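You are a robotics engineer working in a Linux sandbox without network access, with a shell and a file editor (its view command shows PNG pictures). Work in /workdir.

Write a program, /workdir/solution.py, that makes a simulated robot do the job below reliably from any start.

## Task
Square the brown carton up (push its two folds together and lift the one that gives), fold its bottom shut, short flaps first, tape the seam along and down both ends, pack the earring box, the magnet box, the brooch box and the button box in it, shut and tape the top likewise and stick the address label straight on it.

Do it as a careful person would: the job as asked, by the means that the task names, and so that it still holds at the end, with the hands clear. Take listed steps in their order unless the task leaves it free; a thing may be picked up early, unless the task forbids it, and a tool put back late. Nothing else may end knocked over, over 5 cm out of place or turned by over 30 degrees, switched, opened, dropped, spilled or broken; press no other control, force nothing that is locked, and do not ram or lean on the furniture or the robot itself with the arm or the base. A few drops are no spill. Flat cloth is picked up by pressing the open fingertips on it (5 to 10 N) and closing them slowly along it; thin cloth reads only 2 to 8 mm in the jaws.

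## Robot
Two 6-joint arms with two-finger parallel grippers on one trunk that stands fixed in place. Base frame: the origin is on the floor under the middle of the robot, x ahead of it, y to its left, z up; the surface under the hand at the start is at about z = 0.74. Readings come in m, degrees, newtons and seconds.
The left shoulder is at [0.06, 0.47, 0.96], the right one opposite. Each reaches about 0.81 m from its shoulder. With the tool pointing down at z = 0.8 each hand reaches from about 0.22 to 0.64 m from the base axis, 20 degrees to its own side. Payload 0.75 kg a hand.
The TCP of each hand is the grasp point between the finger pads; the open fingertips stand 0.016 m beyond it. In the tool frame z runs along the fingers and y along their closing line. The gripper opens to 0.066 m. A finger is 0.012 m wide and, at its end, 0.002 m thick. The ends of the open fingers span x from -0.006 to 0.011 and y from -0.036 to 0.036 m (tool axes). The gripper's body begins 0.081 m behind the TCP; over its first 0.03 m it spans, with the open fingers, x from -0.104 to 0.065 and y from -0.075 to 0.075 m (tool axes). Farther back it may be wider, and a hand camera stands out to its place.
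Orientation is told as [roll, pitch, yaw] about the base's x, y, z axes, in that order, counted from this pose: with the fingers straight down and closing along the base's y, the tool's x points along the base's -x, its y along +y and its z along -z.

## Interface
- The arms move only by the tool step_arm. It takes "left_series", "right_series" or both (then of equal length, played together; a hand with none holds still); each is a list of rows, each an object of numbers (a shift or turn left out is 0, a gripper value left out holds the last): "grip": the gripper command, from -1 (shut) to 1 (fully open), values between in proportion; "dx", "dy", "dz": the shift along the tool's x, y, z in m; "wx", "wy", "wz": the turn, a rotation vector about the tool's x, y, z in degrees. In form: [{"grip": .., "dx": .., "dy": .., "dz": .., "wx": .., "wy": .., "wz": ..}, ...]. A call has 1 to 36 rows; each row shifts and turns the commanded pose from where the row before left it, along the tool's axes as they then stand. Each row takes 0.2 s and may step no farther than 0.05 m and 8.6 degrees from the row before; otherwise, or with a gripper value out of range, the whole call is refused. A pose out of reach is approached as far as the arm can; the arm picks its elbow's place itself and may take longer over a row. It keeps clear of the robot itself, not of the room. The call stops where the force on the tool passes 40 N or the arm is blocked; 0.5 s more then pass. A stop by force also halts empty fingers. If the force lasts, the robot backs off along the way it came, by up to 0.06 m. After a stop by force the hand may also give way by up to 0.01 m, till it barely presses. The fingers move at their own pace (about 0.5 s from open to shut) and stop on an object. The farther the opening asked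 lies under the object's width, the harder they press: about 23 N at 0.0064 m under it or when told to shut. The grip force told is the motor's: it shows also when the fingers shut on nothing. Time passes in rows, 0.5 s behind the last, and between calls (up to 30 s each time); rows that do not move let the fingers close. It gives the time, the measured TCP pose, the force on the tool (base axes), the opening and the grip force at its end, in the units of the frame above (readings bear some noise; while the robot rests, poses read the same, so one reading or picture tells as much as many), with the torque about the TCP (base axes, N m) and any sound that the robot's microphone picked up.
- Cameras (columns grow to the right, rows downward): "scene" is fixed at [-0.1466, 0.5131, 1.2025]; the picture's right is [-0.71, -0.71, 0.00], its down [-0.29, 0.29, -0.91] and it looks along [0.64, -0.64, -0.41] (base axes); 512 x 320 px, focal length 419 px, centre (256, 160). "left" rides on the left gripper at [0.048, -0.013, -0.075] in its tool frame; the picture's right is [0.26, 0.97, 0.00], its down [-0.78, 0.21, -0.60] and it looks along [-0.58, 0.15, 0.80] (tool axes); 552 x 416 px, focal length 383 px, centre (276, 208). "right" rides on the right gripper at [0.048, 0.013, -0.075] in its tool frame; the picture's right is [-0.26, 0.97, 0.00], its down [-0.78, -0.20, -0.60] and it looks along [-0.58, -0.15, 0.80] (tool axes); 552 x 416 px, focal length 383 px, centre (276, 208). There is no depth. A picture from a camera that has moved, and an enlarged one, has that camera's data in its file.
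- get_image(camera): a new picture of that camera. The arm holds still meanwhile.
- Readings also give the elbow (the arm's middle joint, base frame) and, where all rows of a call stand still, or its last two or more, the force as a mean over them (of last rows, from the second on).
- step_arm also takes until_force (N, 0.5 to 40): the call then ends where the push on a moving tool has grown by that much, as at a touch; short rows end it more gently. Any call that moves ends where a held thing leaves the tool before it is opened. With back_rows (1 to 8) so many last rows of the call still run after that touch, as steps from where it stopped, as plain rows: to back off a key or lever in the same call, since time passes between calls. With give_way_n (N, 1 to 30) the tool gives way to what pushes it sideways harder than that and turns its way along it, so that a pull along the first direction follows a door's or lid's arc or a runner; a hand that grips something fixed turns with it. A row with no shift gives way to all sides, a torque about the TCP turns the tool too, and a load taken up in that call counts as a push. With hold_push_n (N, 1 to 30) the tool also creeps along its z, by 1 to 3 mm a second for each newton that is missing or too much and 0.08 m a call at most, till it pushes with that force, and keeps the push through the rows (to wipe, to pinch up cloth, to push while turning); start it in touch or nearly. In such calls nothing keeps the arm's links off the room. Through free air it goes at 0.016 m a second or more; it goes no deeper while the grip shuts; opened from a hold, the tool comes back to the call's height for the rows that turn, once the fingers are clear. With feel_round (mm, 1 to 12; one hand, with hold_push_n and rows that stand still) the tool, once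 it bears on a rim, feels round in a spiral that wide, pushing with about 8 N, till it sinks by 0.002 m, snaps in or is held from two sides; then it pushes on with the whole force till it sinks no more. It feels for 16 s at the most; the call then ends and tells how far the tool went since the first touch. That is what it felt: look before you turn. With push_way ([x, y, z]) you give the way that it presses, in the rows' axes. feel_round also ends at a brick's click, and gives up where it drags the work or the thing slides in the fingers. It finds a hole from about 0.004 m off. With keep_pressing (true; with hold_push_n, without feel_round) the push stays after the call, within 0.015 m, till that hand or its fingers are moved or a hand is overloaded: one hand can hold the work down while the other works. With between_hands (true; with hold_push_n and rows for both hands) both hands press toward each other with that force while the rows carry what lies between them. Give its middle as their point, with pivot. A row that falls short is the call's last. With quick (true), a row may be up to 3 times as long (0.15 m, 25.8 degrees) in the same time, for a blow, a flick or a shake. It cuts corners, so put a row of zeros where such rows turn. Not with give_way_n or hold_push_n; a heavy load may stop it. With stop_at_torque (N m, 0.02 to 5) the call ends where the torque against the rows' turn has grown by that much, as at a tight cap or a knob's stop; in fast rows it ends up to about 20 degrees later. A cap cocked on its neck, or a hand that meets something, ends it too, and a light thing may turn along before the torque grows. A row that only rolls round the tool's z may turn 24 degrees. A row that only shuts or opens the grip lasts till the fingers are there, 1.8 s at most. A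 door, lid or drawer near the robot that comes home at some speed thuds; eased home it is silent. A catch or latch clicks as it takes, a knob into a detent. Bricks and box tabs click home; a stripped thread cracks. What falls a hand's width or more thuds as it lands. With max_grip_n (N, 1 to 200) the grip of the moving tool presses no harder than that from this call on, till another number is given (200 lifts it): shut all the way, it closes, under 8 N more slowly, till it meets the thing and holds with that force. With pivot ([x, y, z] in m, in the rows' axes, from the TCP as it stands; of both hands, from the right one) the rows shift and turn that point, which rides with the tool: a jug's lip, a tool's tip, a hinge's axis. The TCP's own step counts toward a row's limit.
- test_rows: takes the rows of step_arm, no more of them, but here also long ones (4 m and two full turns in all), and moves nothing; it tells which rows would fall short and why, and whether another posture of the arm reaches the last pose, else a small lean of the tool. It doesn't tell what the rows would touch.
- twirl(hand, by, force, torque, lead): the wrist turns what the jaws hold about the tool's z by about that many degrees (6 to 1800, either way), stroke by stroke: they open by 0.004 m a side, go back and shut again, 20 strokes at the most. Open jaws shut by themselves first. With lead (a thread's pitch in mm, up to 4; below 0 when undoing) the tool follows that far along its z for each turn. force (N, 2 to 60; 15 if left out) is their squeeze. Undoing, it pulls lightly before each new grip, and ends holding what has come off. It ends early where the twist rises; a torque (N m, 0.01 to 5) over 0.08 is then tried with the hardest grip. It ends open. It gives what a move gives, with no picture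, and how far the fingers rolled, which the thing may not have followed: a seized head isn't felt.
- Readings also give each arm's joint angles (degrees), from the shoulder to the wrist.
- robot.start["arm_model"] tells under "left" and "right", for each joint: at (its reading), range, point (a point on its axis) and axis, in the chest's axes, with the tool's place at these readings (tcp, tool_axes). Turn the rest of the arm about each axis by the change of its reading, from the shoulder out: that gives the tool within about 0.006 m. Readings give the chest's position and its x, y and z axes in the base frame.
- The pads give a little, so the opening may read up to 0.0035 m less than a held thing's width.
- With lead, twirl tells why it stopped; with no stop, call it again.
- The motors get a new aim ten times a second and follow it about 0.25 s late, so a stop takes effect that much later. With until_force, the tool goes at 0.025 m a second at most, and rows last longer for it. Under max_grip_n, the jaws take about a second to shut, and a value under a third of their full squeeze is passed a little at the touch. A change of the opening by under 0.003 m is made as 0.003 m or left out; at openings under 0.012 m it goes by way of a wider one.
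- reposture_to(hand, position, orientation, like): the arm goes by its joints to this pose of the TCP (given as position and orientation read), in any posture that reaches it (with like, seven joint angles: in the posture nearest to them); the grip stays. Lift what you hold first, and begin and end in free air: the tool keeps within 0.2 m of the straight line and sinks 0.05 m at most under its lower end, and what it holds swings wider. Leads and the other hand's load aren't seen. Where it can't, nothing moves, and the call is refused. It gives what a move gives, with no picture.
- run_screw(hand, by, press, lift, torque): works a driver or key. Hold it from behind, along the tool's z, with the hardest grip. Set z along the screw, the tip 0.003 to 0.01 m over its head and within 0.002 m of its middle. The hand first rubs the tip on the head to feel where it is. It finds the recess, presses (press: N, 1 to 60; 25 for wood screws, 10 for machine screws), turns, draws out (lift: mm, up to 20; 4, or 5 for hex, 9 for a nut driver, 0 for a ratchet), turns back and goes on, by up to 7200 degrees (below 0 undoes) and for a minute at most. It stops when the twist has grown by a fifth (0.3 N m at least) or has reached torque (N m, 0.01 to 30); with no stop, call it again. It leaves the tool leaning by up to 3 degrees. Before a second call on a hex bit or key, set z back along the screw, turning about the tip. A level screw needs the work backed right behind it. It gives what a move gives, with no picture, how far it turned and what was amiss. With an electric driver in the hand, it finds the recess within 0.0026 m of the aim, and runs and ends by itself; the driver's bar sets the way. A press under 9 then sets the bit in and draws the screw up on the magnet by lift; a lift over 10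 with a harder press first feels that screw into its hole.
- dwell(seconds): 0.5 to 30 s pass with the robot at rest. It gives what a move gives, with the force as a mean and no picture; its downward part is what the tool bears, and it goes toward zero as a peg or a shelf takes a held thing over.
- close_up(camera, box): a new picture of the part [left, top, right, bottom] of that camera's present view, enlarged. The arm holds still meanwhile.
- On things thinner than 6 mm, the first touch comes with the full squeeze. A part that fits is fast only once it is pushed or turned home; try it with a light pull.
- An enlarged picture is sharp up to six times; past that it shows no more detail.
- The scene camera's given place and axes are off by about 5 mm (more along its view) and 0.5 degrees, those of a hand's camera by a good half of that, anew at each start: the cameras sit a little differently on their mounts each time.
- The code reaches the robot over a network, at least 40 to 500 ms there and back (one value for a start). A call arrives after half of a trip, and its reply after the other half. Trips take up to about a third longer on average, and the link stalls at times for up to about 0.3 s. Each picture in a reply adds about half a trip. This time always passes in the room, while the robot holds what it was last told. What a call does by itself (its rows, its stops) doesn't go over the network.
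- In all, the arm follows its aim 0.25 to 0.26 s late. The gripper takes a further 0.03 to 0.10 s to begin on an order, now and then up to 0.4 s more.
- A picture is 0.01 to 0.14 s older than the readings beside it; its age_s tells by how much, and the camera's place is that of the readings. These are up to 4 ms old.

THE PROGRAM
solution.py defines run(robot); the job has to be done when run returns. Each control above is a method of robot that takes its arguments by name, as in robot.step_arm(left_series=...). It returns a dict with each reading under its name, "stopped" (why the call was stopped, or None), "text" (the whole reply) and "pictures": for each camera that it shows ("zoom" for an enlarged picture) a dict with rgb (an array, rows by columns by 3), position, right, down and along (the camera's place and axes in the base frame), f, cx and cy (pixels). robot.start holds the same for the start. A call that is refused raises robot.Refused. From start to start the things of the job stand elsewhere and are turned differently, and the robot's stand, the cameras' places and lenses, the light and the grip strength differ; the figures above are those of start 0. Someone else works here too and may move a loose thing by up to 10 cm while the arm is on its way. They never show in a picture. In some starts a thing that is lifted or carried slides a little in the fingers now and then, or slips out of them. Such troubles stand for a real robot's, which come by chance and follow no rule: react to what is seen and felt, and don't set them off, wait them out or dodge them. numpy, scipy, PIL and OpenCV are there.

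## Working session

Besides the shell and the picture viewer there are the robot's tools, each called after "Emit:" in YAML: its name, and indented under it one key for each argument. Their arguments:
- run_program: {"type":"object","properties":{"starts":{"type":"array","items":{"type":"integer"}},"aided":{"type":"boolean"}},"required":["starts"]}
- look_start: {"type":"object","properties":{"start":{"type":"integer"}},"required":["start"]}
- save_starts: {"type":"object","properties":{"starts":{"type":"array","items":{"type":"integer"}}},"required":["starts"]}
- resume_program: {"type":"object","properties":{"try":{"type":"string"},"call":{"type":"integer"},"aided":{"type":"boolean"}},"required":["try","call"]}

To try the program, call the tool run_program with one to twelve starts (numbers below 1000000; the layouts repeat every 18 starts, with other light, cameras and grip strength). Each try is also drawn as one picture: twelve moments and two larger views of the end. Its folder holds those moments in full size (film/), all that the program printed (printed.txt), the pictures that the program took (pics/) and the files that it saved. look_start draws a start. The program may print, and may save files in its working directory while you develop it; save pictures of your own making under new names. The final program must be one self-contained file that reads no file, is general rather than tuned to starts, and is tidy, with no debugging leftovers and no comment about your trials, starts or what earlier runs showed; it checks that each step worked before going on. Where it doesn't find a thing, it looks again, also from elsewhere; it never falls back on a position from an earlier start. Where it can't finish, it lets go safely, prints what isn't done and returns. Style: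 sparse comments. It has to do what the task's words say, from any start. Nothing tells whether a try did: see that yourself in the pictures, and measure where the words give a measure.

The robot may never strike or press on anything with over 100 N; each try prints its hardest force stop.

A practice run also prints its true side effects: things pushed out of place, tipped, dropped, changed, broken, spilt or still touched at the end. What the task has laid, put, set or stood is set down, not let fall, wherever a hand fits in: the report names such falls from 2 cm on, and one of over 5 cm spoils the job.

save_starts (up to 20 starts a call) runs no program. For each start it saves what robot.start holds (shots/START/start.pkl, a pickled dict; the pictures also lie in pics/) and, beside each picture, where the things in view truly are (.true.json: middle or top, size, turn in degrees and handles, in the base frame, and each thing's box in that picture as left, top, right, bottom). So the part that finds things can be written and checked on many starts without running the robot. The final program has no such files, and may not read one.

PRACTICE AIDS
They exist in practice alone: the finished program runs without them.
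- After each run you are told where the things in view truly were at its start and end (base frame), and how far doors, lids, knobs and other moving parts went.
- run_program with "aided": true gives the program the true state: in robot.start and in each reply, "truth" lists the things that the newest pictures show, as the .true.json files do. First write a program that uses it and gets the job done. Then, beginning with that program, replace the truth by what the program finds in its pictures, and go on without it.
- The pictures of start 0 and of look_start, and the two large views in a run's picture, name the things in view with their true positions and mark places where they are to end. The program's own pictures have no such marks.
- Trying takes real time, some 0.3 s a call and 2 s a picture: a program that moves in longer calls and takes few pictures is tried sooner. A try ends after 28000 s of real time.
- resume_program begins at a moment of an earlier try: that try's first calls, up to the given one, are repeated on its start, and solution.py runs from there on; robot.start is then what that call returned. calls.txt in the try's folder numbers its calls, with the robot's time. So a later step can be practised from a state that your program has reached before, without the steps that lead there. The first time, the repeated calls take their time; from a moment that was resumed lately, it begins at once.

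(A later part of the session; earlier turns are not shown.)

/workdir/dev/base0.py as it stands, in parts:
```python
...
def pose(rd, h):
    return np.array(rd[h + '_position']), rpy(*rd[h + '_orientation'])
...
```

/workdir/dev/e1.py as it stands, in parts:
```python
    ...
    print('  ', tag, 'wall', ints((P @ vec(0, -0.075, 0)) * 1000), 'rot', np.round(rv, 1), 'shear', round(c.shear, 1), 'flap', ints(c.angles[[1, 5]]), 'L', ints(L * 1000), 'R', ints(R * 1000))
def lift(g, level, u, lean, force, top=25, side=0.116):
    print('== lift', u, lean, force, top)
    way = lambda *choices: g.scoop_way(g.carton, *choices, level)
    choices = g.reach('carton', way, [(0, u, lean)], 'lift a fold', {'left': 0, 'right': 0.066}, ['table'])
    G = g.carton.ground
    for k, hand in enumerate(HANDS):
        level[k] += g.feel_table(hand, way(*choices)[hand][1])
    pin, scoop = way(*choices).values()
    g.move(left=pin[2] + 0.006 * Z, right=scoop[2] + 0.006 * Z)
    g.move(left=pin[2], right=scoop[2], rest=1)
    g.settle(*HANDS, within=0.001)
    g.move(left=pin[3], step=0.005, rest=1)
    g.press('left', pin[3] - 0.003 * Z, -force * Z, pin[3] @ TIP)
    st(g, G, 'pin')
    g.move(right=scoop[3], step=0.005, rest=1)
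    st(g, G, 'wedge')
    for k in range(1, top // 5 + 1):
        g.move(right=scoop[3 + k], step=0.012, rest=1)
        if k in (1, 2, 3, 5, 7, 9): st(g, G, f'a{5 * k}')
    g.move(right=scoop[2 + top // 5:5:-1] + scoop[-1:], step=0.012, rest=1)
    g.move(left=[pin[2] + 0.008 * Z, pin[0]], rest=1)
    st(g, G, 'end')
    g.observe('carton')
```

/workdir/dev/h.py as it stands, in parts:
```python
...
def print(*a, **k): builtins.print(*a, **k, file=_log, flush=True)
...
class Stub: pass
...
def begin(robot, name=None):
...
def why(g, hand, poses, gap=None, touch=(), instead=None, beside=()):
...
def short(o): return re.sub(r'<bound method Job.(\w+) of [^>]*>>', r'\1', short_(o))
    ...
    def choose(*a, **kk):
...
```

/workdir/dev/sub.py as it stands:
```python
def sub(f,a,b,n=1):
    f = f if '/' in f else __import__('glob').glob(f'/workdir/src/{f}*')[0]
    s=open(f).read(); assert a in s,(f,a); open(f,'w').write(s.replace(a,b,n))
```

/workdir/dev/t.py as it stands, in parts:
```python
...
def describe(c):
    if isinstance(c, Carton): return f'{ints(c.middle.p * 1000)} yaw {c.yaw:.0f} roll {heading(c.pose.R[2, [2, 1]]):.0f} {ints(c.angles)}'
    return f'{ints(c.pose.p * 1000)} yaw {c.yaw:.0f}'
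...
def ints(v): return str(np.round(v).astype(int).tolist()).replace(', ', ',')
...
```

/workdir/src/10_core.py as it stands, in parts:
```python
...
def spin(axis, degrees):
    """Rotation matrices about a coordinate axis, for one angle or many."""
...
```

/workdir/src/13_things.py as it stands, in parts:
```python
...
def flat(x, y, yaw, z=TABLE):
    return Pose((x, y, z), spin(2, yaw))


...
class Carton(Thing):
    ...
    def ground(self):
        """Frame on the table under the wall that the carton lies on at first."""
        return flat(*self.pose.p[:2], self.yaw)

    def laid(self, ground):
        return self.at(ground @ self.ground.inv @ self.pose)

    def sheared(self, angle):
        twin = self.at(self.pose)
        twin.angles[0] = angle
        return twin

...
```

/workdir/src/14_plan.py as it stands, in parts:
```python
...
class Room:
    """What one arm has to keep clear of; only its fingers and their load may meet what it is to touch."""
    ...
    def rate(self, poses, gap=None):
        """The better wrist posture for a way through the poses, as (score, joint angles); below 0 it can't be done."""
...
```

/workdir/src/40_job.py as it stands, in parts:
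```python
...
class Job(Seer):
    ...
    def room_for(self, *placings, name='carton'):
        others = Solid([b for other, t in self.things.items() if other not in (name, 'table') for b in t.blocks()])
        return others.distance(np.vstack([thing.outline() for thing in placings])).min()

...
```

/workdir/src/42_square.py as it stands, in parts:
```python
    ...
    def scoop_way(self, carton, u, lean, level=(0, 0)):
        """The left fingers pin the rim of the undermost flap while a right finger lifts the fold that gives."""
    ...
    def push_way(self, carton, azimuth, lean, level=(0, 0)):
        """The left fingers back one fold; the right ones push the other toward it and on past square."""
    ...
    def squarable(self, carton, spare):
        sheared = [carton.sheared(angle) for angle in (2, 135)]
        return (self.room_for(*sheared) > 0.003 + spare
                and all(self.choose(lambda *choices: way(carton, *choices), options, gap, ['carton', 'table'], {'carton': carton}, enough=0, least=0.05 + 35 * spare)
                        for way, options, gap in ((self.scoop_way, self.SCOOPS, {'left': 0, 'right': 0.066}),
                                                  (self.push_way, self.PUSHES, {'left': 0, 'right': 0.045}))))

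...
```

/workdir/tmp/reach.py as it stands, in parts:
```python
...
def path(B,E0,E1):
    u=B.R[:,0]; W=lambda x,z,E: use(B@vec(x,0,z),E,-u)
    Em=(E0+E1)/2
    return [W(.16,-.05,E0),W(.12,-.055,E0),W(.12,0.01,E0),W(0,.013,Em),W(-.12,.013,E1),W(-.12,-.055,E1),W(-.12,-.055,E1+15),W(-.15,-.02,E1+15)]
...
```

```bash
cd /workdir; cut -c1-150 $(dev/L 1)/log.txt
```

```text
== lift -0.01 35 9 25
#93 lift a fold: [-0.01, 35] {l: (5, 21), r: (38, 33)} 0s
   unm #97-99 carton [443,-271,750] yaw -100 roll 90 [2,0,0,0,0,0,0,0,0] d1 a0.94/73 s1.2 err [0,-1,1] -0.0  0s
   pin wall [0,3,7] rot [ 0.2 -0.2 -0.7] shear 2.0 flap [0,0] L [-4,-119,12] R [272,-20,3]
   wedge wall [0,3,7] rot [ 0.2 -0.2 -0.7] shear 2.0 flap [0,0] L [-4,-119,12] R [253,-19,3]
   a5 wall [0,3,19] rot [ 5.  -0.4 -0.6] shear 2.0 flap [-1,0] L [-4,-119,12] R [252,-20,13]
   a10 wall [-1,1,34] rot [12.1 -0.2 -0.2] shear 2.0 flap [-1,0] L [-3,-120,12] R [252,-20,24]
   a15 wall [-3,-4,51] rot [20.5 -0.3  0.6] shear 2.0 flap [-1,0] L [-3,-121,11] R [249,-20,36]
   a25 wall [-5,5,26] rot [ 4.1 -5.6 -0.7] shear 9.8 flap [-1,0] L [-4,-121,9] R [237,-21,61]
   end wall [39,4,17] rot [-0.1 -5.4 -0.7] shear 4.4 flap [-1,0] L [-4,-132,42] R [287,-19,38]
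   obs #127-132 carton [494,-233,747] yaw -86 roll 90 [1,0,0,0,0,0,0,0,0] d96 a0.57/189 s1.6 err [6,7,-4] 6.0  2s
== lift -0.01 35 20 25
  WHY lift a fold (0, -0.01, 35) left m 3 [-66  64  52  19  24  13] q5 23 (22, 'robot', 0, '0/6') | m -3 [ -68   62   55 -158  -23 -171] q5 23 (22, 'r
  WHY lift a fold (0, -0.01, 35) right m 25 [-11  42  95  46  65 -43] q5 63 (-10, 'gun', 19, '2/22') | m 25 [ -11   42   95 -134  -65  137] q5 63 (-10
TROUBLE no way to lift a fold
== lift 0.02 35 14 25
  WHY lift a fold (0, 0.02, 35) left m -7 [-67  74  31  15  35  18] q5 33 (21, 'robot', 0, '5/6') | m -7 [ -67   74   31 -165  -35 -162] q5 33 (21, 'r
  WHY lift a fold (0, 0.02, 35) right m 25 [-11  42  95  46  65 -43] q5 63 (-10, 'gun', 19, '2/22') | m 25 [ -11   42   95 -134  -65  137] q5 63 (-10,
TROUBLE no way to lift a fold
== lift -0.06 10 12 25
  WHY lift a fold (0, -0.06, 10) left m -5 [-69  72  29  23  63  12] q5 61 (26, 'robot', 0, '5/6') | m -5 [ -69   72   29 -157  -63 -168] q5 61 (26, '
  WHY lift a fold (0, -0.06, 10) right m 25 [-11  42  95  46  65 -43] q5 63 (-10, 'gun', 19, '2/22') | m 25 [ -11   42   95 -134  -65  137] q5 63 (-10
TROUBLE no way to lift a fold
== lift -0.01 44 20 25
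  WHY lift a fold (0, -0.01, 44) left m 6 [-64  61  62  12   8  21] q5 7 (19, 'carton', 12, '5/6') | m -3 [ -66   60   64 -157   -7 -171] q5 7 (19, 'c
  WHY lift a fold (0, -0.01, 44) right m 25 [-11  42  95  46  65 -43] q5 63 (-10, 'gun', 19, '2/22') | m 25 [ -11   42   95 -134  -65  137] q5 63 (-10
TROUBLE no way to lift a fold
```

```bash
cd /workdir; grep -n -A3 -E "STOP" runs/081_start25/log.txt | cut -c1-220 | head -20; awk '$1>=208 && $1<=224 && $2<0 {printf "%d F %s %s %s q %s %s %s %s %s %s\n",$1,$15,$16,$17,$9,$10,$11,$12,$13,$14}' runs/081_start25/lag.txt; grep -E "^ *(22[0-5]) " runs/081_start25/calls.txt | cut -c1-300
```

```text
56:   STOP 225 stopped in row 5 (right hand): the force on the tool passed its limit at 40 N (the readings are from after the stop); the commanded pose is now the me
57-TROUBLE 225 stand Trouble('a move stopped short: stopped in row 5 (right hand): the force on the tool passed its limit at 40 N (the readings are from after the stop); the commanded pose is now the measured one')
58-      at erect > square > lift_fold > move > play
59-MARK trouble1_25 call 225 081_start25
--
71:   STOP 257 stopped in row 4 (right hand): the force on the tool passed its limit at 40 N (the readings are from after the stop); the commanded pose is now the me
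72-TROUBLE 257 stand Trouble('a move stopped short: stopped in row 4 (right hand): the force on the tool passed its limit at 40 N (the readings are from after the stop); the commanded pose is now the measured one')
73-      at erect > square > lift_fold > move > play
74-MARK trouble3_25 call 257 081_start25
--
85:   STOP 313 stopped in row 4 (right hand): the force on the tool passed its limit at 40 N (the readings are from after the stop); the commanded pose is now the me
86-TROUBLE 313 stand Trouble('a move stopped short: stopped in row 4 (right hand): the force on the tool passed its limit at 40 N (the readings are from after the stop); the commanded pose is now the measured one')
87-      at erect > square > lift_fold > move > play
88-   TEXT 316 ["left hand out of reach, approached as far as the arm can: row 9 (row 9: the arm can't take that pose from this posture; short by 0.008 m and 2.0 degrees)"]
209 F 1.7 0.2 4.4 q -10.021 14.428 144.705 67.048 42.674 -63.919
213 F 1.8 0.4 3.4 q -10.17 14.508 144.731 67.012 42.683 -63.935
214 F -1.3 0.5 -5.6 q -10.308 14.404 144.422 66.583 42.736 -63.313
216 F 0.0 -1.2 -8.5 q -10.095 14.398 144.408 66.806 42.668 -63.72
218 F -12.1 -5.1 26.7 q -10.199 22.219 143.97 73.764 40.737 -73.335
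219 F 6.7 -2.4 -8.8 q -9.391 21.046 143.943 73.529 40.693 -71.884
220 F -7.1 -1.0 9.8 q -9.203 22.042 143.806 74.349 40.602 -73.209
221 F 3.9 1.0 5.6 q -9.337 22.096 143.968 74.899 40.579 -73.696
222 F 5.2 2.9 6.6 q -9.311 22.089 144.043 75.11 40.412 -73.583
220 326.0 s step_arm
221 326.8 s step_arm
222 327.7 s step_arm
223 329.2 s step_arm
224 330.7 s step_arm
225 332.2 s step_arm
```

```bash
cd /workdir; PYTHONPATH=dev python3 - <<'EOF'
from sub import sub
sub('42', "def scoop_way(self, carton, u, lean, level=(0, 0)):", "def scoop_way(self, carton, u, lean, level=(0, 0), v_lift=-0.02):")
sub('42', "TIP - 0.034 * Y, vec(u, -0.02, z + level[1]))", "TIP - 0.034 * Y, vec(u - 0.0035 * (v_lift < -0.05), v_lift, z + level[1]))")
EOF
sed -i 's/def lift(g, level, u, lean, force, top=25, side=0.116):/def lift(g, level, u, lean, force, v_lift, top=25):/; s/g.scoop_way(g.carton, \*choices, level)/g.scoop_way(g.carton, *choices, level, v_lift)/; s/print(.== lift., u, lean, force, top)/print("== lift", u, lean, force, v_lift, top)/' dev/e1.py
dev/go clear_26 "from e1 import lift
level = [0.0, 0.0]
for v in ((-0.01, 35, 9, -0.09, 45), ):
    try: lift(g, level, *v)
    except Trouble as e: print('TROUBLE', e)"; dev/dry
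```

```text
== lift -0.01 35 9 -0.09 45
#92 lift a fold: [-0.01, 35] {l: (5, 21), r: (33, 39)} 0s
dry ok
```

Emit:
resume_program:
  try: "081_start26"
  call: 92
  aided: true

```text
start 26: the program ran to its end; ended at 229 s after 34 calls; force stops 1, the hardest at 45 N; side effects: order right bottom is still touched; order front bottom is still touched; picture: runs/084_start26/film.png
truly, at the start (base frame, m): brown carton middle [0.451, -0.196, 0.742], turned -100.0 degrees; earring box middle [0.292, 0.025, 0.753], turned 2.0 degrees; brown carton inside top [0.41, -0.188, 0.818], turned -100.0 degrees; magnet box middle [0.402, 0.117, 0.755], turned 74.0 degrees; brooch box middle [0.369, 0.248, 0.752], turned -7.0 degrees; button box middle [0.452, 0.225, 0.754], turned -76.0 degrees; address label middle [0.57, 0.094, 0.815], turned -90.0 degrees; label feeder middle [0.596, 0.094, 0.777], turned -90.0 degrees; brown carton left bottom flap middle [0.375, -0.152, 0.748], turned to 0.0 degrees (shut 90.0, open 0.0); brown carton front bottom flap middle [0.366, -0.181, 0.742], turned to 0.0 degrees (shut 90.0, open 0.0); brown carton back bottom flap middle [0.341, -0.329, 0.751], turned to 0.0 degrees (shut 90.0, open 0.0); toadstool cap middle [0.51, 0.375, 0.749], turned 90.0 degrees; brown carton left wall middle [0.456, -0.166, 0.748], turned to 2.0 degrees (shut 90.0, open 0.0); brown carton back wall middle [0.426, -0.343, 0.751], turned to 178.0 degrees (shut 90.0, open 0.0); brown carton right bottom flap middle [0.339, -0.359, 0.744], turned to -0.0 degrees (shut 90.0, open 0.0); brown carton left top flap middle [0.537, -0.18, 0.748], turned to 0.0 degrees (shut 90.0, open 0.0)
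truly, at the end (base frame, m): brown carton middle [0.459, -0.195, 0.758], turned -99.0 degrees; earring box middle [0.455, 0.327, 0.753], turned -180.0 degrees; brown carton inside top [0.42, -0.178, 0.834], turned -99.0 degrees; magnet box middle [0.363, 0.312, 0.755], turned -90.0 degrees; brooch box middle [0.269, 0.313, 0.752], turned 15.0 degrees; button box middle [0.452, 0.225, 0.754], turned -76.0 degrees; address label middle [0.57, 0.094, 0.815], turned -90.0 degrees; brown carton front bottom flap middle [0.373, -0.182, 0.757], turned to -3.3 degrees (shut 90.0, open 0.0); brown carton left bottom flap middle [0.383, -0.149, 0.773], turned to 0.7 degrees (shut 90.0, open 0.0); brown carton right bottom flap middle [0.351, -0.355, 0.801], turned to 2.9 degrees (shut 90.0, open 0.0); brown carton back bottom flap middle [0.353, -0.321, 0.814], turned to -2.2 degrees (shut 90.0, open 0.0); brown carton right wall middle [0.433, -0.368, 0.797], turned to 11.2 degrees (shut 90.0, open 0.0); brown carton back wall middle [0.438, -0.334, 0.811], turned to 168.8 degrees (shut 90.0, open 0.0); brown carton left wall middle [0.464, -0.161, 0.771], turned to 11.2 degrees (shut 90.0, open 0.0); brown carton back top flap middle [0.523, -0.347, 0.809], turned to 0.1 degrees (shut 90.0, open 0.0); brown carton left top flap middle [0.546, -0.174, 0.77], turned to 0.1 degrees (shut 90.0, open 0.0)
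truly, parts that move: brown carton left bottom flap turns from 90 (shut) to 0 (open) degrees: 0 at the start, 0 to 12.2 on the way, 0.7 at the end; brown carton front bottom flap turns from 90 (shut) to 0 (open) degrees: 0 at the start, -12.1 to 0 on the way, -3.3 at the end; brown carton back bottom flap turns from 90 (shut) to 0 (open) degrees: 0 at the start, -9.1 to 0 on the way, -2.2 at the end; brown carton left wall turns from 90 (shut) to 0 (open) degrees: 2 at the start, 2 to 11.4 on the way, 11.2 at the end; brown carton back wall turns from 90 (shut) to 0 (open) degrees: 178 at the start, 168.6 to 178 on the way, 168.8 at the end; brown carton right bottom flap turns from 90 (shut) to 0 (open) degrees: -0 at the start, -0 to 9.1 on the way, 2.9 at the end; brown carton left top flap turns from 90 (shut) to 0 (open) degrees: 0 at the start, 0 to 0.1 on the way, 0.1 at the end; brown carton front top flap turns from 90 (shut) to 0 (open) degrees: 0 at the start, 0 to 0 on the way, 0 at the end
```

```bash
cd /workdir; cut -c1-150 $(dev/L 1)/log.txt
```

```text
== lift -0.01 35 9 -0.09 45
#93 lift a fold: [-0.01, 35] {l: (5, 21), r: (33, 39)} 0s
   unm #97-99 carton [443,-271,750] yaw -100 roll 90 [2,0,0,0,0,0,0,0,0] d2 a0.95/83 s1.1 err [0,-1,0] 0.3  0s
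   pin wall [0,3,7] rot [ 0.2 -0.2 -0.6] shear 2.0 flap [0,0] L [-4,-119,12] R [268,-90,2]
   wedge wall [0,3,7] rot [ 0.3 -0.3 -0.6] shear 2.1 flap [0,0] L [-4,-119,12] R [248,-88,3]
   a5 wall [0,2,9] rot [-0.8 -0.4 -0.7] shear 3.4 flap [-4,0] L [-4,-120,12] R [248,-89,12]
   a10 wall [0,2,15] rot [-0.8 -0.9 -0.5] shear 3.8 flap [-7,0] L [-4,-120,13] R [248,-89,22]
   a15 wall [-1,2,22] rot [-0.2 -2.5 -0.3] shear 3.8 flap [-10,0] L [-4,-119,15] R [246,-87,36]
   a25 wall [-6,0,47] rot [ 8.8 -4.5  1.4] shear 3.8 flap [-12,0] L [-4,-119,18] R [243,-85,59]
   STOP 126 stopped in row 3 (left hand): the force on the tool passed its limit at 45 N (the readings are from after the stop); the commanded pose is
TROUBLE a move stopped short: stopped in row 3 (left hand): the force on the tool passed its limit at 45 N (the readings are from after the stop); the
```

```bash
cd /workdir; ls runs | awk -F_ '{print $1}' | uniq | tr '\n' ' ' | cut -c1-100
```

```text
003 004 005 006 007 008 009 010 011 012 013 014 015 016 017 018 019 020 021 022 023 024 025 026 027 
```

```bash
cd /workdir; ls runs/084_start26/v; cat dev/v1.py | head -30; python3 dev/v1.py 084 2x1 26:118,120,122,125 2>&1 | tail -3
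```

```text
093_scene.pkl
097_left.pkl
098_right.pkl
099_scene.pkl
113_scene.pkl
115_scene.pkl
117_scene.pkl
119_scene.pkl
121_scene.pkl
124_scene.pkl
import sys; sys.path.insert(0,'/workdir/dev')
from t import *
def load(run,n):
    v=pickle.load(open(glob.glob(f'/workdir/runs/{run}/v/{n:03d}_*.pkl')[0],'rb')); v.free=v.free.astype(np.float32); return v
if __name__=='__main__':
    ims=[];lab=[]
    for a in sys.argv[3:]:
        s,ns=a.split(':')
        for n in ns.split(','): v=load(f'{sys.argv[1]}_start{s}',int(n)); ims.append(cv2.convertScaleAbs(v.rgb,alpha=1.2)); lab.append(f'{s}:{n} {v.name}')
    sheet(ims,int(sys.argv[2].split('x')[0]),float(sys.argv[2].split('x')[1]),labels=lab)
    v=pickle.load(open(glob.glob(f'/workdir/runs/{run}/v/{n:03d}_*.pkl')[0],'rb')); v.free=v.free.astype(np.float32); return v
                       ~~~~~~~~~~~~~~~~~~~~~~~~~~~~~~~~~~~~~~~~~~~~~~~~~^^^
IndexError: list index out of range
```

```bash
cd /workdir; python3 dev/v1.py 084 2x1.2 26:113,119,121,124 2>&1 | tail -3
```

```text
(no output)
```

View /workdir/tmp/m.png

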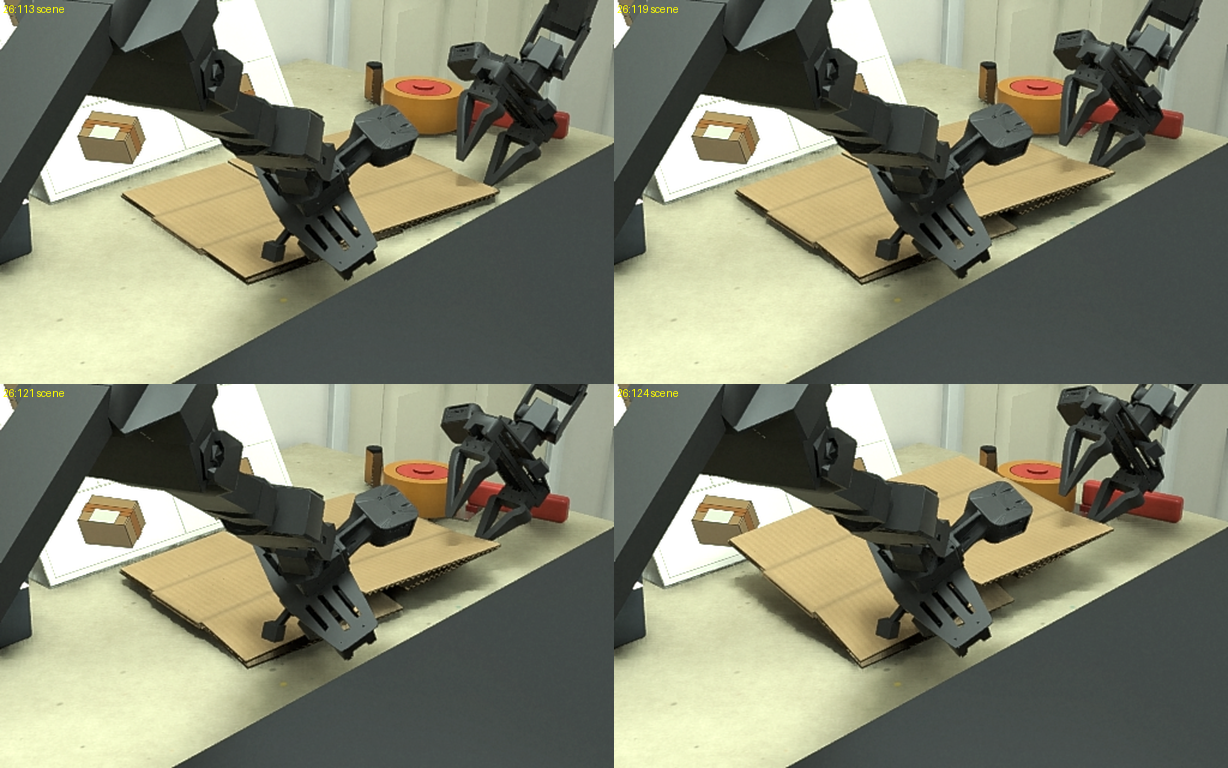

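```bash
cd /workdir; PYTHONPATH=dev python3 - <<'EOF'
from sub import sub
sub('42', "R = spin(0, 25) @ spin(1, -lean) @ DOWN", "R = spin(2, lean / 3) @ spin(0, 30) @ spin(1, -lean) @ DOWN")
EOF
dev/go clear_26 "from e1 import lift
level = [0.0, 0.0]
for v in ((-0.01, 35, 9, -0.03, 45), ):
    try: lift(g, level, *v)
    except Trouble as e: print('TROUBLE', e)"; dev/dry
```

```text
== lift -0.01 35 9 -0.03 45
#92 lift a fold: [-0.01, 35] {l: (4, 23), r: (39, 34)} 0s
dry ok
```

Emit:
resume_program:
  try: "081_start26"
  call: 92
  aided: true

```text
start 26: the program ran to its end; ended at 242 s after 44 calls; force stops 0; side effects: none; picture: runs/085_start26/film.png
truly, at the start (base frame, m): brown carton middle [0.451, -0.196, 0.742], turned -100.0 degrees; earring box middle [0.292, 0.025, 0.753], turned 2.0 degrees; brown carton inside top [0.41, -0.188, 0.818], turned -100.0 degrees; magnet box middle [0.402, 0.117, 0.755], turned 74.0 degrees; brooch box middle [0.369, 0.248, 0.752], turned -7.0 degrees; button box middle [0.452, 0.225, 0.754], turned -76.0 degrees; address label middle [0.57, 0.094, 0.815], turned -90.0 degrees; label feeder middle [0.596, 0.094, 0.777], turned -90.0 degrees; brown carton left bottom flap middle [0.375, -0.152, 0.748], turned to 0.0 degrees (shut 90.0, open 0.0); brown carton front bottom flap middle [0.366, -0.181, 0.742], turned to 0.0 degrees (shut 90.0, open 0.0); brown carton back bottom flap middle [0.341, -0.329, 0.751], turned to 0.0 degrees (shut 90.0, open 0.0); toadstool cap middle [0.51, 0.375, 0.749], turned 90.0 degrees; brown carton left wall middle [0.456, -0.166, 0.748], turned to 2.0 degrees (shut 90.0, open 0.0); brown carton back wall middle [0.426, -0.343, 0.751], turned to 178.0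 degrees (shut 90.0, open 0.0); brown carton right bottom flap middle [0.339, -0.359, 0.744], turned to -0.0 degrees (shut 90.0, open 0.0); brown carton left top flap middle [0.537, -0.18, 0.748], turned to 0.0 degrees (shut 90.0, open 0.0)
truly, at the end (base frame, m): brown carton middle [0.454, -0.195, 0.742], turned -101.0 degrees; brown carton inside top [0.413, -0.187, 0.819], turned -101.0 degrees; magnet box middle [0.363, 0.312, 0.755], turned -90.0 degrees; brooch box middle [0.269, 0.313, 0.752], turned 15.0 degrees; button box middle [0.452, 0.225, 0.754], turned -76.0 degrees; brown carton left bottom flap middle [0.379, -0.147, 0.764], turned to 0.2 degrees (shut 90.0, open 0.0); brown carton front bottom flap middle [0.369, -0.179, 0.742], turned to -0.2 degrees (shut 90.0, open 0.0); brown carton right wall middle [0.42, -0.37, 0.76], turned to 14.2 degrees (shut 90.0, open 0.0); brown carton right bottom flap middle [0.339, -0.354, 0.76], turned to -0.0 degrees (shut 90.0, open 0.0); brown carton back wall middle [0.426, -0.338, 0.783], turned to 165.8 degrees (shut 90.0, open 0.0); brown carton left wall middle [0.46, -0.163, 0.764], turned to 14.2 degrees (shut 90.0, open 0.0); brown carton back bottom flap middle [0.342, -0.321, 0.783], turned to 0.0 degrees (shut 90.0, open 0.0); brown carton right top flap middle [0.501, -0.386, 0.76], turned to -0.0 degrees (shut 90.0, open 0.0); red tape gun middle [0.464, -0.592, 0.769], turned 10.0 degrees; brown carton back top flap middle [0.511, -0.354, 0.782], turned to 0.0 degrees (shut 90.0, open 0.0); brown carton left top flap middle [0.541, -0.179, 0.764], turned to 0.0 degrees (shut 90.0, open 0.0)
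truly, parts that move: brown carton left bottom flap turns from 90 (shut) to 0 (open) degrees: 0 at the start, 0 to 0.2 on the way, 0.2 at the end; brown carton front bottom flap turns from 90 (shut) to 0 (open) degrees: 0 at the start, -0.9 to 0 on the way, -0.2 at the end; brown carton back bottom flap turns from 90 (shut) to 0 (open) degrees: 0 at the start, 0 to 0 on the way, 0 at the end; brown carton left wall turns from 90 (shut) to 0 (open) degrees: 2 at the start, 2 to 44.4 on the way, 14.2 at the end; brown carton back wall turns from 90 (shut) to 0 (open) degrees: 178 at the start, 135.6 to 178 on the way, 165.8 at the end; brown carton right bottom flap turns from 90 (shut) to 0 (open) degrees: -0 at the start, -0 to -0 on the way, -0 at the end; brown carton left top flap turns from 90 (shut) to 0 (open) degrees: 0 at the start, 0 to 0 on the way, 0 at the end; brown carton front top flap turns from 90 (shut) to 0 (open) degrees: 0 at the start, 0 to 0.1 on the way, 0.1 at the end
```

```bash
cd /workdir; cut -c1-150 $(dev/L 1)/log.txt
```

```text
== lift -0.01 35 9 -0.03 45
#93 lift a fold: [-0.01, 35] {l: (4, 23), r: (39, 34)} 0s
   unm #98-100 carton [443,-271,750] yaw -100 roll 90 [2,0,0,0,0,0,0,0,0] d1 a0.93/69 s1.2 err [0,-1,0] -0.0  0s
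   pin wall [0,4,7] rot [ 0.2 -0.2 -1.2] shear 2.0 flap [0,0] L [-4,-118,12] R [273,-28,3]
   wedge wall [0,4,7] rot [ 0.2 -0.2 -1.2] shear 2.0 flap [0,0] L [-4,-118,12] R [253,-29,3]
   a5 wall [0,4,7] rot [ 0.2 -0.2 -1.2] shear 6.4 flap [0,0] L [-5,-118,12] R [251,-30,13]
   a10 wall [0,4,8] rot [ 0.8 -0.2 -1.2] shear 11.0 flap [0,0] L [-5,-118,12] R [249,-31,26]
   a15 wall [0,4,9] rot [ 1.5 -0.2 -1.3] shear 15.1 flap [0,0] L [-5,-118,12] R [246,-32,37]
   a25 wall [0,4,8] rot [ 0.7 -0.4 -1.3] shear 24.5 flap [0,0] L [-5,-118,12] R [238,-31,60]
   a35 wall [0,4,7] rot [ 0.  -0.3 -1.3] shear 34.4 flap [0,0] L [-5,-118,12] R [226,-31,82]
   a45 wall [0,5,7] rot [ 0.  -0.3 -1.2] shear 44.4 flap [-1,0] L [-5,-118,12] R [209,-30,101]
   end wall [-2,2,7] rot [ 0.1 -0.2 -1.2] shear 14.2 flap [0,0] L [-3,-130,44] R [288,-28,39]
   obs #134-136 carton [445,-268,766] yaw -101 roll 90 [14,0,0,0,0,0,0,0,0] d32 a0.92/63 s1.8 err [0,-2,0] -0.0  0s
```

```bash
cd /workdir; PYTHONPATH=dev python3 - <<'EOF'
from sub import sub
sub('42', "def scoop_way(self, carton, u, lean, level=(0, 0), v_lift=-0.02):", "def scoop_way(self, carton, u, lean, level=(0, 0)):")
sub('42', "vec(u - 0.0035 * (v_lift < -0.05), v_lift, z + level[1]))", "vec(u, -0.028, z + level[1]))")
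EOF
cat dev/all; grep -n "DRY" dev/h.py | head -20; sed -n '/^DRY/,$p' dev/h.py | cut -c1-220
```

```text
#!/usr/bin/env python3
# all [-v] layouts... : dry run of the whole job
import sys, os; os.environ['DRY']='1'; os.environ['OMP_NUM_THREADS']='1'; os.environ['OPENBLAS_NUM_THREADS']='1'; sys.path.insert(0,'/workdir/dev')
from t import *
import io, contextlib, traceback
from multiprocessing import Pool
a=sys.argv[1:]; last_='label'
first_='clear'
if a and a[0][0].isalpha(): last_=a.pop(0)
if a and a[0][0].isalpha(): first_,last_=last_,a.pop(0)
def one(n):
    out=io.StringIO(); t0=time.time()
    with contextlib.redirect_stdout(out):
        os.environ['LAYOUT']=str(n)+'f'*('FAULT' in os.environ); g=begin(None,f'see_{n}'); names=NAMES
        if first_!='clear':
            ck=f'dry_{names[names.index(first_)-1]}_{n}'
            if not os.path.exists(f'/workdir/ck/{ck}.pkl'): return f'{n}: no checkpoint'
            g=begin(None,ck)
        try:
            if 'FAULT' in os.environ:
                rng=np.random.default_rng(int(os.environ['FAULT'])*100+n); at=sorted(rng.integers(g.n+3,400,size=3).tolist()); play=Rig.play
                def faulty(s,tracks,**k):
                    if at and s.n>=at[0]:
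                        at.pop(0); cut=int(rng.integers(1,len(next(iter(tracks.values())))+1)); play(s,{h:t[:cut] for h,t in tracks.items()},**k)
                        for h in tracks:
                            if s.arms[h].load and s.arms[h].load[0] in BOXES and rng.random()<0.3: s.arms[h].gap=0.0; builtins.print('SLIP')
                        raise Trouble('injected')
                    return play(s,tracks,**k)
                Rig.play=faulty
                try: whole(g,first_)
                finally: Rig.play=play
                L=out.getvalue().split('\n'); T=[l[8:70]+' @'+L[i+1][9:].replace(' > move > play','').replace(' > travel','').replace(' > enter','')[:60] for i,l in enumerate(L) if l.startswith('TROUBLE') and 'injected' not in l]
                end='ok' if 'UNDONE []' in out.getvalue() and not T else ('done' if 'UNDONE []' in out.getvalue() else 'UNDONE')+''.join('\n    '+t for t in T[:3])
            else: steps(g,first_,last_); end='ok'
        except Trouble as e: end=str(e)
        except Exception: end=traceback.format_exc().strip().split('\n')[-1][:120]; builtins.print(traceback.format_exc())
    s=out.getvalue(); open(f'/workdir/tmp/dry_{n}.txt','w').write(s)
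    L=s.split('\n'); step=[l for l in L if l.startswith('==')][-1]
    return f'{n}: {step} {end} ({time.time()-t0:.0f}s)'+''.join('\n     '+l[:210] for l in [l for l in L if 'WHY' in l][-int(os.environ.get('W',1)):] if end!='ok')
with Pool(2) as p:
    for r in p.imap(one,[int(x) for x in a] or range(18)): builtins.print(r,flush=True)
139:DRY = bool(os.environ.get('DRY'))
140:if DRY:
147:            if flag or os.environ['DRY'] == '2': builtins.print(f"#{s.n + 1} {h[0]} n={len(t)} end {np.round(Q[-1]).astype(int)} margin {mg[i]:.0f} at {np.round(Q[i]).astype(int)} jump {jump:.0f} q5min {np.abs(Q[:, 4]).min():.0f} {'<<<' if flag else ''}")
DRY = bool(os.environ.get('DRY'))
if DRY:
    _play = Rig.play
    def play(s, tracks, **k):
        for h, t in tracks.items():
            a = s.arms[h]; Q = np.array([a.q] + t); mg = [a.margin(q) for q in Q]; i = int(np.argmin(mg))
            jump = np.abs(np.diff(Q, axis=0)).max()
            flag = mg[i] < 3 or jump > 14 or np.abs(Q[:, 4]).min() < 8
            if flag or os.environ['DRY'] == '2': builtins.print(f"#{s.n + 1} {h[0]} n={len(t)} end {np.round(Q[-1]).astype(int)} margin {mg[i]:.0f} at {np.round(Q[i]).astype(int)} jump {jump:.0f} q5min {np.abs(Q[:, 4]).m
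        return _play(s, tracks, **k)
    Rig.play = play
    def call(s, name, **k):
        s.n += 1
        for a in s.arms.values(): a.read_q = a.q - a.offset; a.read = a.forward(a.read_q)
        return dict(s.reading, stopped=None, text='', pictures={n: s.start0['pictures'][k.get('camera', 'scene')] for n in ('left', 'right', 'scene', 'zoom')})
    Rig.call = call
    _rep = Rig.reposture
    def mark(s, name, **k):
        if 'LAYOUT' in os.environ: pickle.dump(s, open(f"/workdir/ck/dry_{name.rsplit('_', 1)[0]}_{os.environ['LAYOUT']}.pkl", 'wb'))
    def show(*a): pass
    def state(*a): pass
def why(g, hand, poses, gap=None, touch=(), instead=None, beside=()):
    a = g.arms[hand]; out = []
    for q in a.postures(poses[0]):
        qs = a.track(poses, q); c, r = a.body(qs, each(gap, hand)); worst = []
        for name, t in {**g.things, **(instead or {})}.items():
            if not t: continue
            d = Solid(t.blocks()).distance(c.reshape(-1, 3)).reshape(len(c), -1) - r
            if name in touch: d = d[:, :27]
            worst.append((round(d.min() * 1000), name, int(d.min(0).argmin()), f'{d.min(1).argmin()}/{len(qs)}'))
        o = g.arms[HANDS[1 - HANDS.index(hand)]]
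        for k, oq in enumerate(beside): d = between((c, r), o.body(oq)) - 0.01; worst.append((round(d.min() * 1000), 'arm', int(d.min(0).argmin()), k))
        k = int(np.argmin([a.margin(x) for x in qs]))
        out.append(f'm {a.margin(qs):.0f} {np.round(qs[k]).astype(int)} q5 {np.abs(qs[:, 4]).min():.0f} {min(worst)}')
    return ' | '.join(out)
def short(o): return re.sub(r'<bound method Job.(\w+) of [^>]*>>', r'\1', short_(o))
def short_(o): return re.sub(r'np.(?:float|int)64\(([^)]*)\)', r'\1', re.sub(r'(\.\d{3})\d+', r'\1', str(o)))
_enter = Mover.enter
def enter_(s, way, options, what, gap=None, touch=(), instead=None, beside=(), **k):
    t0 = time.process_time(); keep = Mover.choose; got = []
    def choose(*a, **kk):
        r = keep(*a, **kk); Mover.choose = keep
        if r:
            sc = {h[0]: (round(s.arms[h].margin(qs)), round(1000 * Room(s, h, touch, instead, beside).clearance(qs, each(gap, h)).min())) for h, qs in r[1].items()}
            print(f'#{s.n} {what}:', short(r[0]), str(sc).replace("'", ''), f'{time.process_time() - t0:.0f}s')
        else:
            shown = 0
            for o in sorted(options, key=lambda o: o[0]):
                w = way(*o[1:])
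                if w and shown < 3:
                    shown += 1
                    for h, p in w.items(): print('  WHY', what, short(o), h, why(s, h, p, gap, touch, instead, beside))
        return r
    Mover.choose = choose
    return _enter(s, way, options, what, gap, touch, instead, beside, **k)
Mover.enter = enter_
_path = Room.path
def path_(s, a, b, margin, u, n):
    r = _path(s, a, b, margin, u, n); c = s.clearance(np.array([a, b])) * 1000
    if (r is None and u) or (r and c.min() < -6): print(f'   path {s.arm.name} {margin} {"FAILED" if r is None else len(r)} ends {c.round()}')
    return r
Room.path = path_
```

```bash
cd /workdir; cat > tmp/fs.py <<'EOF'
import sys, os; os.environ['DRY']='1'; sys.path.insert(0,'/workdir/dev')
from t import *
from multiprocessing import Pool
def one(n):
    g=begin(None,f'dry_clear_{n}'); c=g.carton; t0=time.time()
    P=np.array(list(product(np.arange(0.385,0.50,0.01),np.arange(-0.23,0.03,0.02),range(-120,-70,5))))
    ok=[p for p in P if g.squarable(c.laid(flat(*p)),0.002)]
    ok2=[p for p in ok if g.squarable(c.laid(flat(*p)),0.006)]
    ok3=[p for p in ok2 if g.squarable(c.laid(flat(*p)),0.011)]
    f=lambda A: f'{len(A)}'+(f' x{ints(np.array(A)[:,0][[0,-1]]*1000)} y{ints([np.array(A)[:,1].min()*1000,np.array(A)[:,1].max()*1000])} a{ints([np.array(A)[:,2].min(),np.array(A)[:,2].max()])}' if len(A) else '')
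    return f"{n} at {ints(c.ground.p[:2]*1000)} {c.yaw:.0f} edge {g.edge:.3f} feeder {ints(g.things['feeder'].pose.p[:2]*1000)} leaf {ints(g.things['leaflet'].pose.p[:2]*1000)} | {len(ok)} | {f(ok2)} | {f(ok3)} {time.time()-t0:.0f}s"
with Pool(2) as p:
    for r in p.imap(one,[int(x) for x in sys.argv[1:]] or range(18)): builtins.print(r,flush=True)
EOF
python3 tmp/fs.py
```

```text
0 at [446,-109] -89 edge 0.256 feeder [622,183] leaf [623,-153] | 221 | 130 x[415,475] y[-190,10] a[-120,-80] | 34 x[435,475] y[-170,-50] a[-115,-85] 64s
1 at [425,-24] -97 edge 0.248 feeder [595,213] leaf [579,-109] | 68 | 40 x[415,455] y[-130,-10] a[-115,-100] | 11 x[425,445] y[-110,-30] a[-110,-100] 18s
2 at [424,-168] -91 edge 0.244 feeder [595,85] leaf [615,-266] | 86 | 41 x[415,465] y[-210,-130] a[-115,-95] | 2 x[435,445] y[-170,-170] a[-105,-105] 27s
3 at [482,-151] -105 edge 0.304 feeder [640,173] leaf [667,-146] | 471 | 354 x[415,495] y[-210,10] a[-120,-75] | 188 x[435,495] y[-170,10] a[-115,-75] 89s
4 at [483,-221] -112 edge 0.252 feeder [599,104] leaf [634,-247] | 143 | 86 x[415,495] y[-210,-30] a[-115,-75] | 16 x[425,475] y[-170,-150] a[-110,-90] 40s
5 at [461,-101] -86 edge 0.304 feeder [693,220] leaf [655,-161] | 528 | 415 x[415,495] y[-210,10] a[-120,-75] | 247 x[425,495] y[-170,10] a[-115,-75] 86s
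6 at [384,-142] -61 edge 0.246 feeder [608,176] leaf [619,-219] | 195 | 122 x[415,475] y[-190,-30] a[-120,-80] | 43 x[425,465] y[-170,-50] a[-115,-90] 47s
7 at [423,-138] -92 edge 0.206 feeder [608,87] leaf [568,-211] | 0 | 0 | 0 10s
8 at [455,-196] -100 edge 0.252 feeder [601,94] leaf [626,-256] | 124 | 66 x[415,475] y[-210,-110] a[-115,-90] | 7 x[435,465] y[-170,-150] a[-105,-100] 38s
9 at [362,-241] -68 edge 0.256 feeder [618,96] leaf [596,-255] | 8 | 0 | 0 15s
10 at [395,-156] -89 edge 0.296 feeder [665,111] leaf [670,-265] | 404 | 258 x[415,495] y[-210,10] a[-120,-75] | 104 x[425,495] y[-150,10] a[-115,-75] 76s
11 at [408,-48] -80 edge 0.246 feeder [619,224] leaf [591,-106] | 48 | 25 x[415,445] y[-110,10] a[-115,-85] | 0 20s
12 at [377,-123] -82 edge 0.252 feeder [580,194] leaf [604,-109] | 184 | 125 x[415,465] y[-210,-30] a[-120,-85] | 43 x[425,455] y[-170,-50] a[-115,-90] 36s
13 at [444,-111] -90 edge 0.264 feeder [610,144] leaf [640,-204] | 251 | 172 x[415,485] y[-210,10] a[-120,-75] | 61 x[425,485] y[-170,-90] a[-115,-95] 59s
14 at [421,-156] -84 edge 0.256 feeder [576,102] leaf [619,-268] | 23 | 5 x[415,445] y[-190,-150] a[-115,-95] | 0 17s
15 at [485,-57] -89 edge 0.304 feeder [650,199] leaf [675,-148] | 432 | 306 x[425,495] y[-210,10] a[-120,-75] | 173 x[425,495] y[-150,10] a[-115,-75] 75s
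16 at [381,-90] -98 edge 0.252 feeder [621,201] leaf [615,-109] | 156 | 106 x[415,465] y[-150,10] a[-120,-80] | 45 x[425,455] y[-130,-30] a[-115,-95] 39s
17 at [402,-155] -89 edge 0.254 feeder [609,130] leaf [600,-199] | 69 | 36 x[415,465] y[-210,-70] a[-115,-90] | 0 28s
```

```bash
cd /workdir; cat > tmp/fs2.py <<'EOF'
import sys, os; os.environ['DRY']='1'; sys.path.insert(0,'/workdir/dev')
from t import *
n=int(sys.argv[1]); g=begin(None,f'dry_clear_{n}'); c=g.carton
print('leaflet', describe(g.things['leaflet']), g.things['leaflet'].pose.R[:,1], 'true', g.truth.get('carton leaflet',{}).get('centre'), g.truth.get('carton leaflet',{}).get('yaw'))
for yaw in (-90,-97,-104,-111):
    print('yaw',yaw)
    for x in np.arange(0.39,0.47,0.01):
        row=''
        for y in np.arange(-0.25,0.0,0.02):
            k=c.laid(flat(x,y,yaw)); room=g.room_for(k.sheared(2),k.sheared(135))>0.003
            if not room: row+='.  '; continue
            s=g.choose(lambda *ch: g.scoop_way(k,*ch),g.SCOOPS,{'left':0,'right':0.066},['carton','table'],{'carton':k},enough=0,least=0.05)
            p=g.choose(lambda *ch: g.push_way(k,*ch),g.PUSHES,{'left':0,'right':0.045},['carton','table'],{'carton':k},enough=0,least=0.05)
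            row+=('S' if s else '-')+('P' if p else '-')+' '
        print(f'{x:.2f}',row)
EOF
python3 tmp/fs2.py 7
```

```text
leaflet [568,-211,740] yaw -1 [0.01 1.   0.  ] true [0.672, -0.213, 0.873] -90.0
yaw -90
0.39 .  .  .  -P -P -P -P -P -P -P -P -P -P 
0.40 .  .  .  -P -P -P -P -P -P -P -P -P -P 
0.41 .  .  .  .  -P -P -P -P -P -P -P -P -P 
0.42 .  .  .  .  -- -P -P -P -P -P -P -P -P 
0.43 .  .  .  -- -- -- -P -P -P -P -P -P .  
0.44 .  .  .  .  -- -- .  .  .  .  .  .  .  
0.45 .  .  .  .  .  .  .  .  .  .  .  .  .  
0.46 .  .  .  .  .  .  .  .  .  .  .  .  .  
yaw -97
0.39 .  .  .  .  -P -P -P -P -P -P -P -P -P 
0.40 .  .  .  .  -P -P -P -P -P -P -P -P -P 
0.41 .  .  .  .  -P -P -P -P -P -P -P -P -P 
0.42 .  .  .  .  -P -P .  .  .  .  .  .  .  
0.43 .  .  .  .  -P -P .  .  .  .  .  .  .  
0.44 .  .  .  .  .  .  .  .  .  .  .  .  .  
0.45 .  .  .  .  .  .  .  .  .  .  .  .  .  
0.46 .  .  .  .  .  .  .  .  .  .  .  .  .  
yaw -104
0.39 .  .  .  .  -P -P -P -P -P -P -P -P -P 
0.40 .  .  .  .  -P -P -P -P .  .  .  .  .  
0.41 .  .  .  .  -P -P -P .  .  .  .  .  .  
0.42 .  .  .  .  -P -P -P .  .  .  .  .  .  
0.43 .  .  .  .  .  .  .  .  .  .  .  .  .  
0.44 .  .  .  .  .  .  .  .  .  .  .  .  .  
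0.45 .  .  .  .  .  .  .  .  .  .  .  .  .  
0.46 .  .  .  .  .  .  .  .  .  .  .  .  .  
yaw -111
0.39 .  .  .  .  .  .  .  .  .  .  .  .  .  
0.40 .  .  .  .  -P -P -P -P .  .  .  .  .  
0.41 .  .  .  .  -P SP SP SP .  .  .  .  .  
0.42 .  .  .  .  .  .  .  .  .  .  .  .  .  
0.43 .  .  .  .  .  .  .  .  .  .  .  .  .  
0.44 .  .  .  .  .  .  .  .  .  .  .  .  .  
0.45 .  .  .  .  .  .  .  .  .  .  .  .  .  
0.46 .  .  .  .  .  .  .  .  .  .  .  .  .  
```

```bash
cd /workdir; cat > tmp/fs3.py <<'EOF'
import sys, os; os.environ['DRY']='1'; sys.path.insert(0,'/workdir/dev')
from t import *
n=int(sys.argv[1]); g=begin(None,f'dry_clear_{n}'); c=g.carton
k=c.laid(flat(*eval(sys.argv[2])))
for o in g.SCOOPS:
    w=g.scoop_way(k,*o[1:])
    print(short(o[1:]), why(g,'left',w['left'],0,['carton','table'],{'carton':k}).split('|')[0], round(Room(g,'left',['carton','table'],{'carton':k},()).rate(w['left'],0)[0],2))
print(why(g,'right',w['right'],0.066,['carton','table'],{'carton':k}))
EOF
python3 tmp/fs3.py 7 "0.425,-0.11,-90"
```

```text
(-0.01, 0) m -3 [-76  70  36  31  69   4] q5 69 (-9, 'robot', 13, '2/6')  -0.47
(-0.01, 20) m 10 [-75  56  66  41  39 -14] q5 39 (-11, 'robot', 13, '2/6')  -0.61
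(-0.01, 35) m 15 [-74  52  80  71  23 -48] q5 23 (-13, 'robot', 13, '2/6')  -0.77
(-0.01, 44) m 15 [-73  51  87 107  21 -85] q5 20 (-14, 'robot', 13, '2/6')  -0.88
(-0.04, 0) m 6 [-75  61  55  34  61  -1] q5 61 (-9, 'robot', 13, '2/6')  -0.47
(-0.04, 20) m 15 [-74  51  77  46  34 -20] q5 34 (-11, 'robot', 13, '2/6')  -0.6
(-0.04, 35) m 19 [-73  48  89  84  21 -61] q5 21 (-13, 'robot', 13, '2/6')  -0.76
(-0.04, 44) m 19 [-72  47  95 120  22 -98] q5 21 (-14, 'robot', 13, '2/6')  -0.89
(0.02, 0) m -15 [-77  82  12  30  81  10] q5 81 (-11, 'robot', 13, '2/6')  -9.0
(0.02, 20) m 4 [-76  63  52  36  45  -8] q5 45 (-11, 'robot', 13, '2/6')  -0.61
(0.02, 35) m 10 [-75  56  70  60  25 -36] q5 25 (-13, 'robot', 13, '2/6')  -0.77
(0.02, 44) m 11 [-74  55  77  92  20 -70] q5 20 (-14, 'robot', 13, '2/6')  -0.88
m 37 [ -6  30 122  59  51 -54] q5 49 (-16, 'gun', 13, '3/22') | m 34 [  -1   18  123 -114  -64  134] q5 49 (-16, 'gun', 13, '3/22')
```

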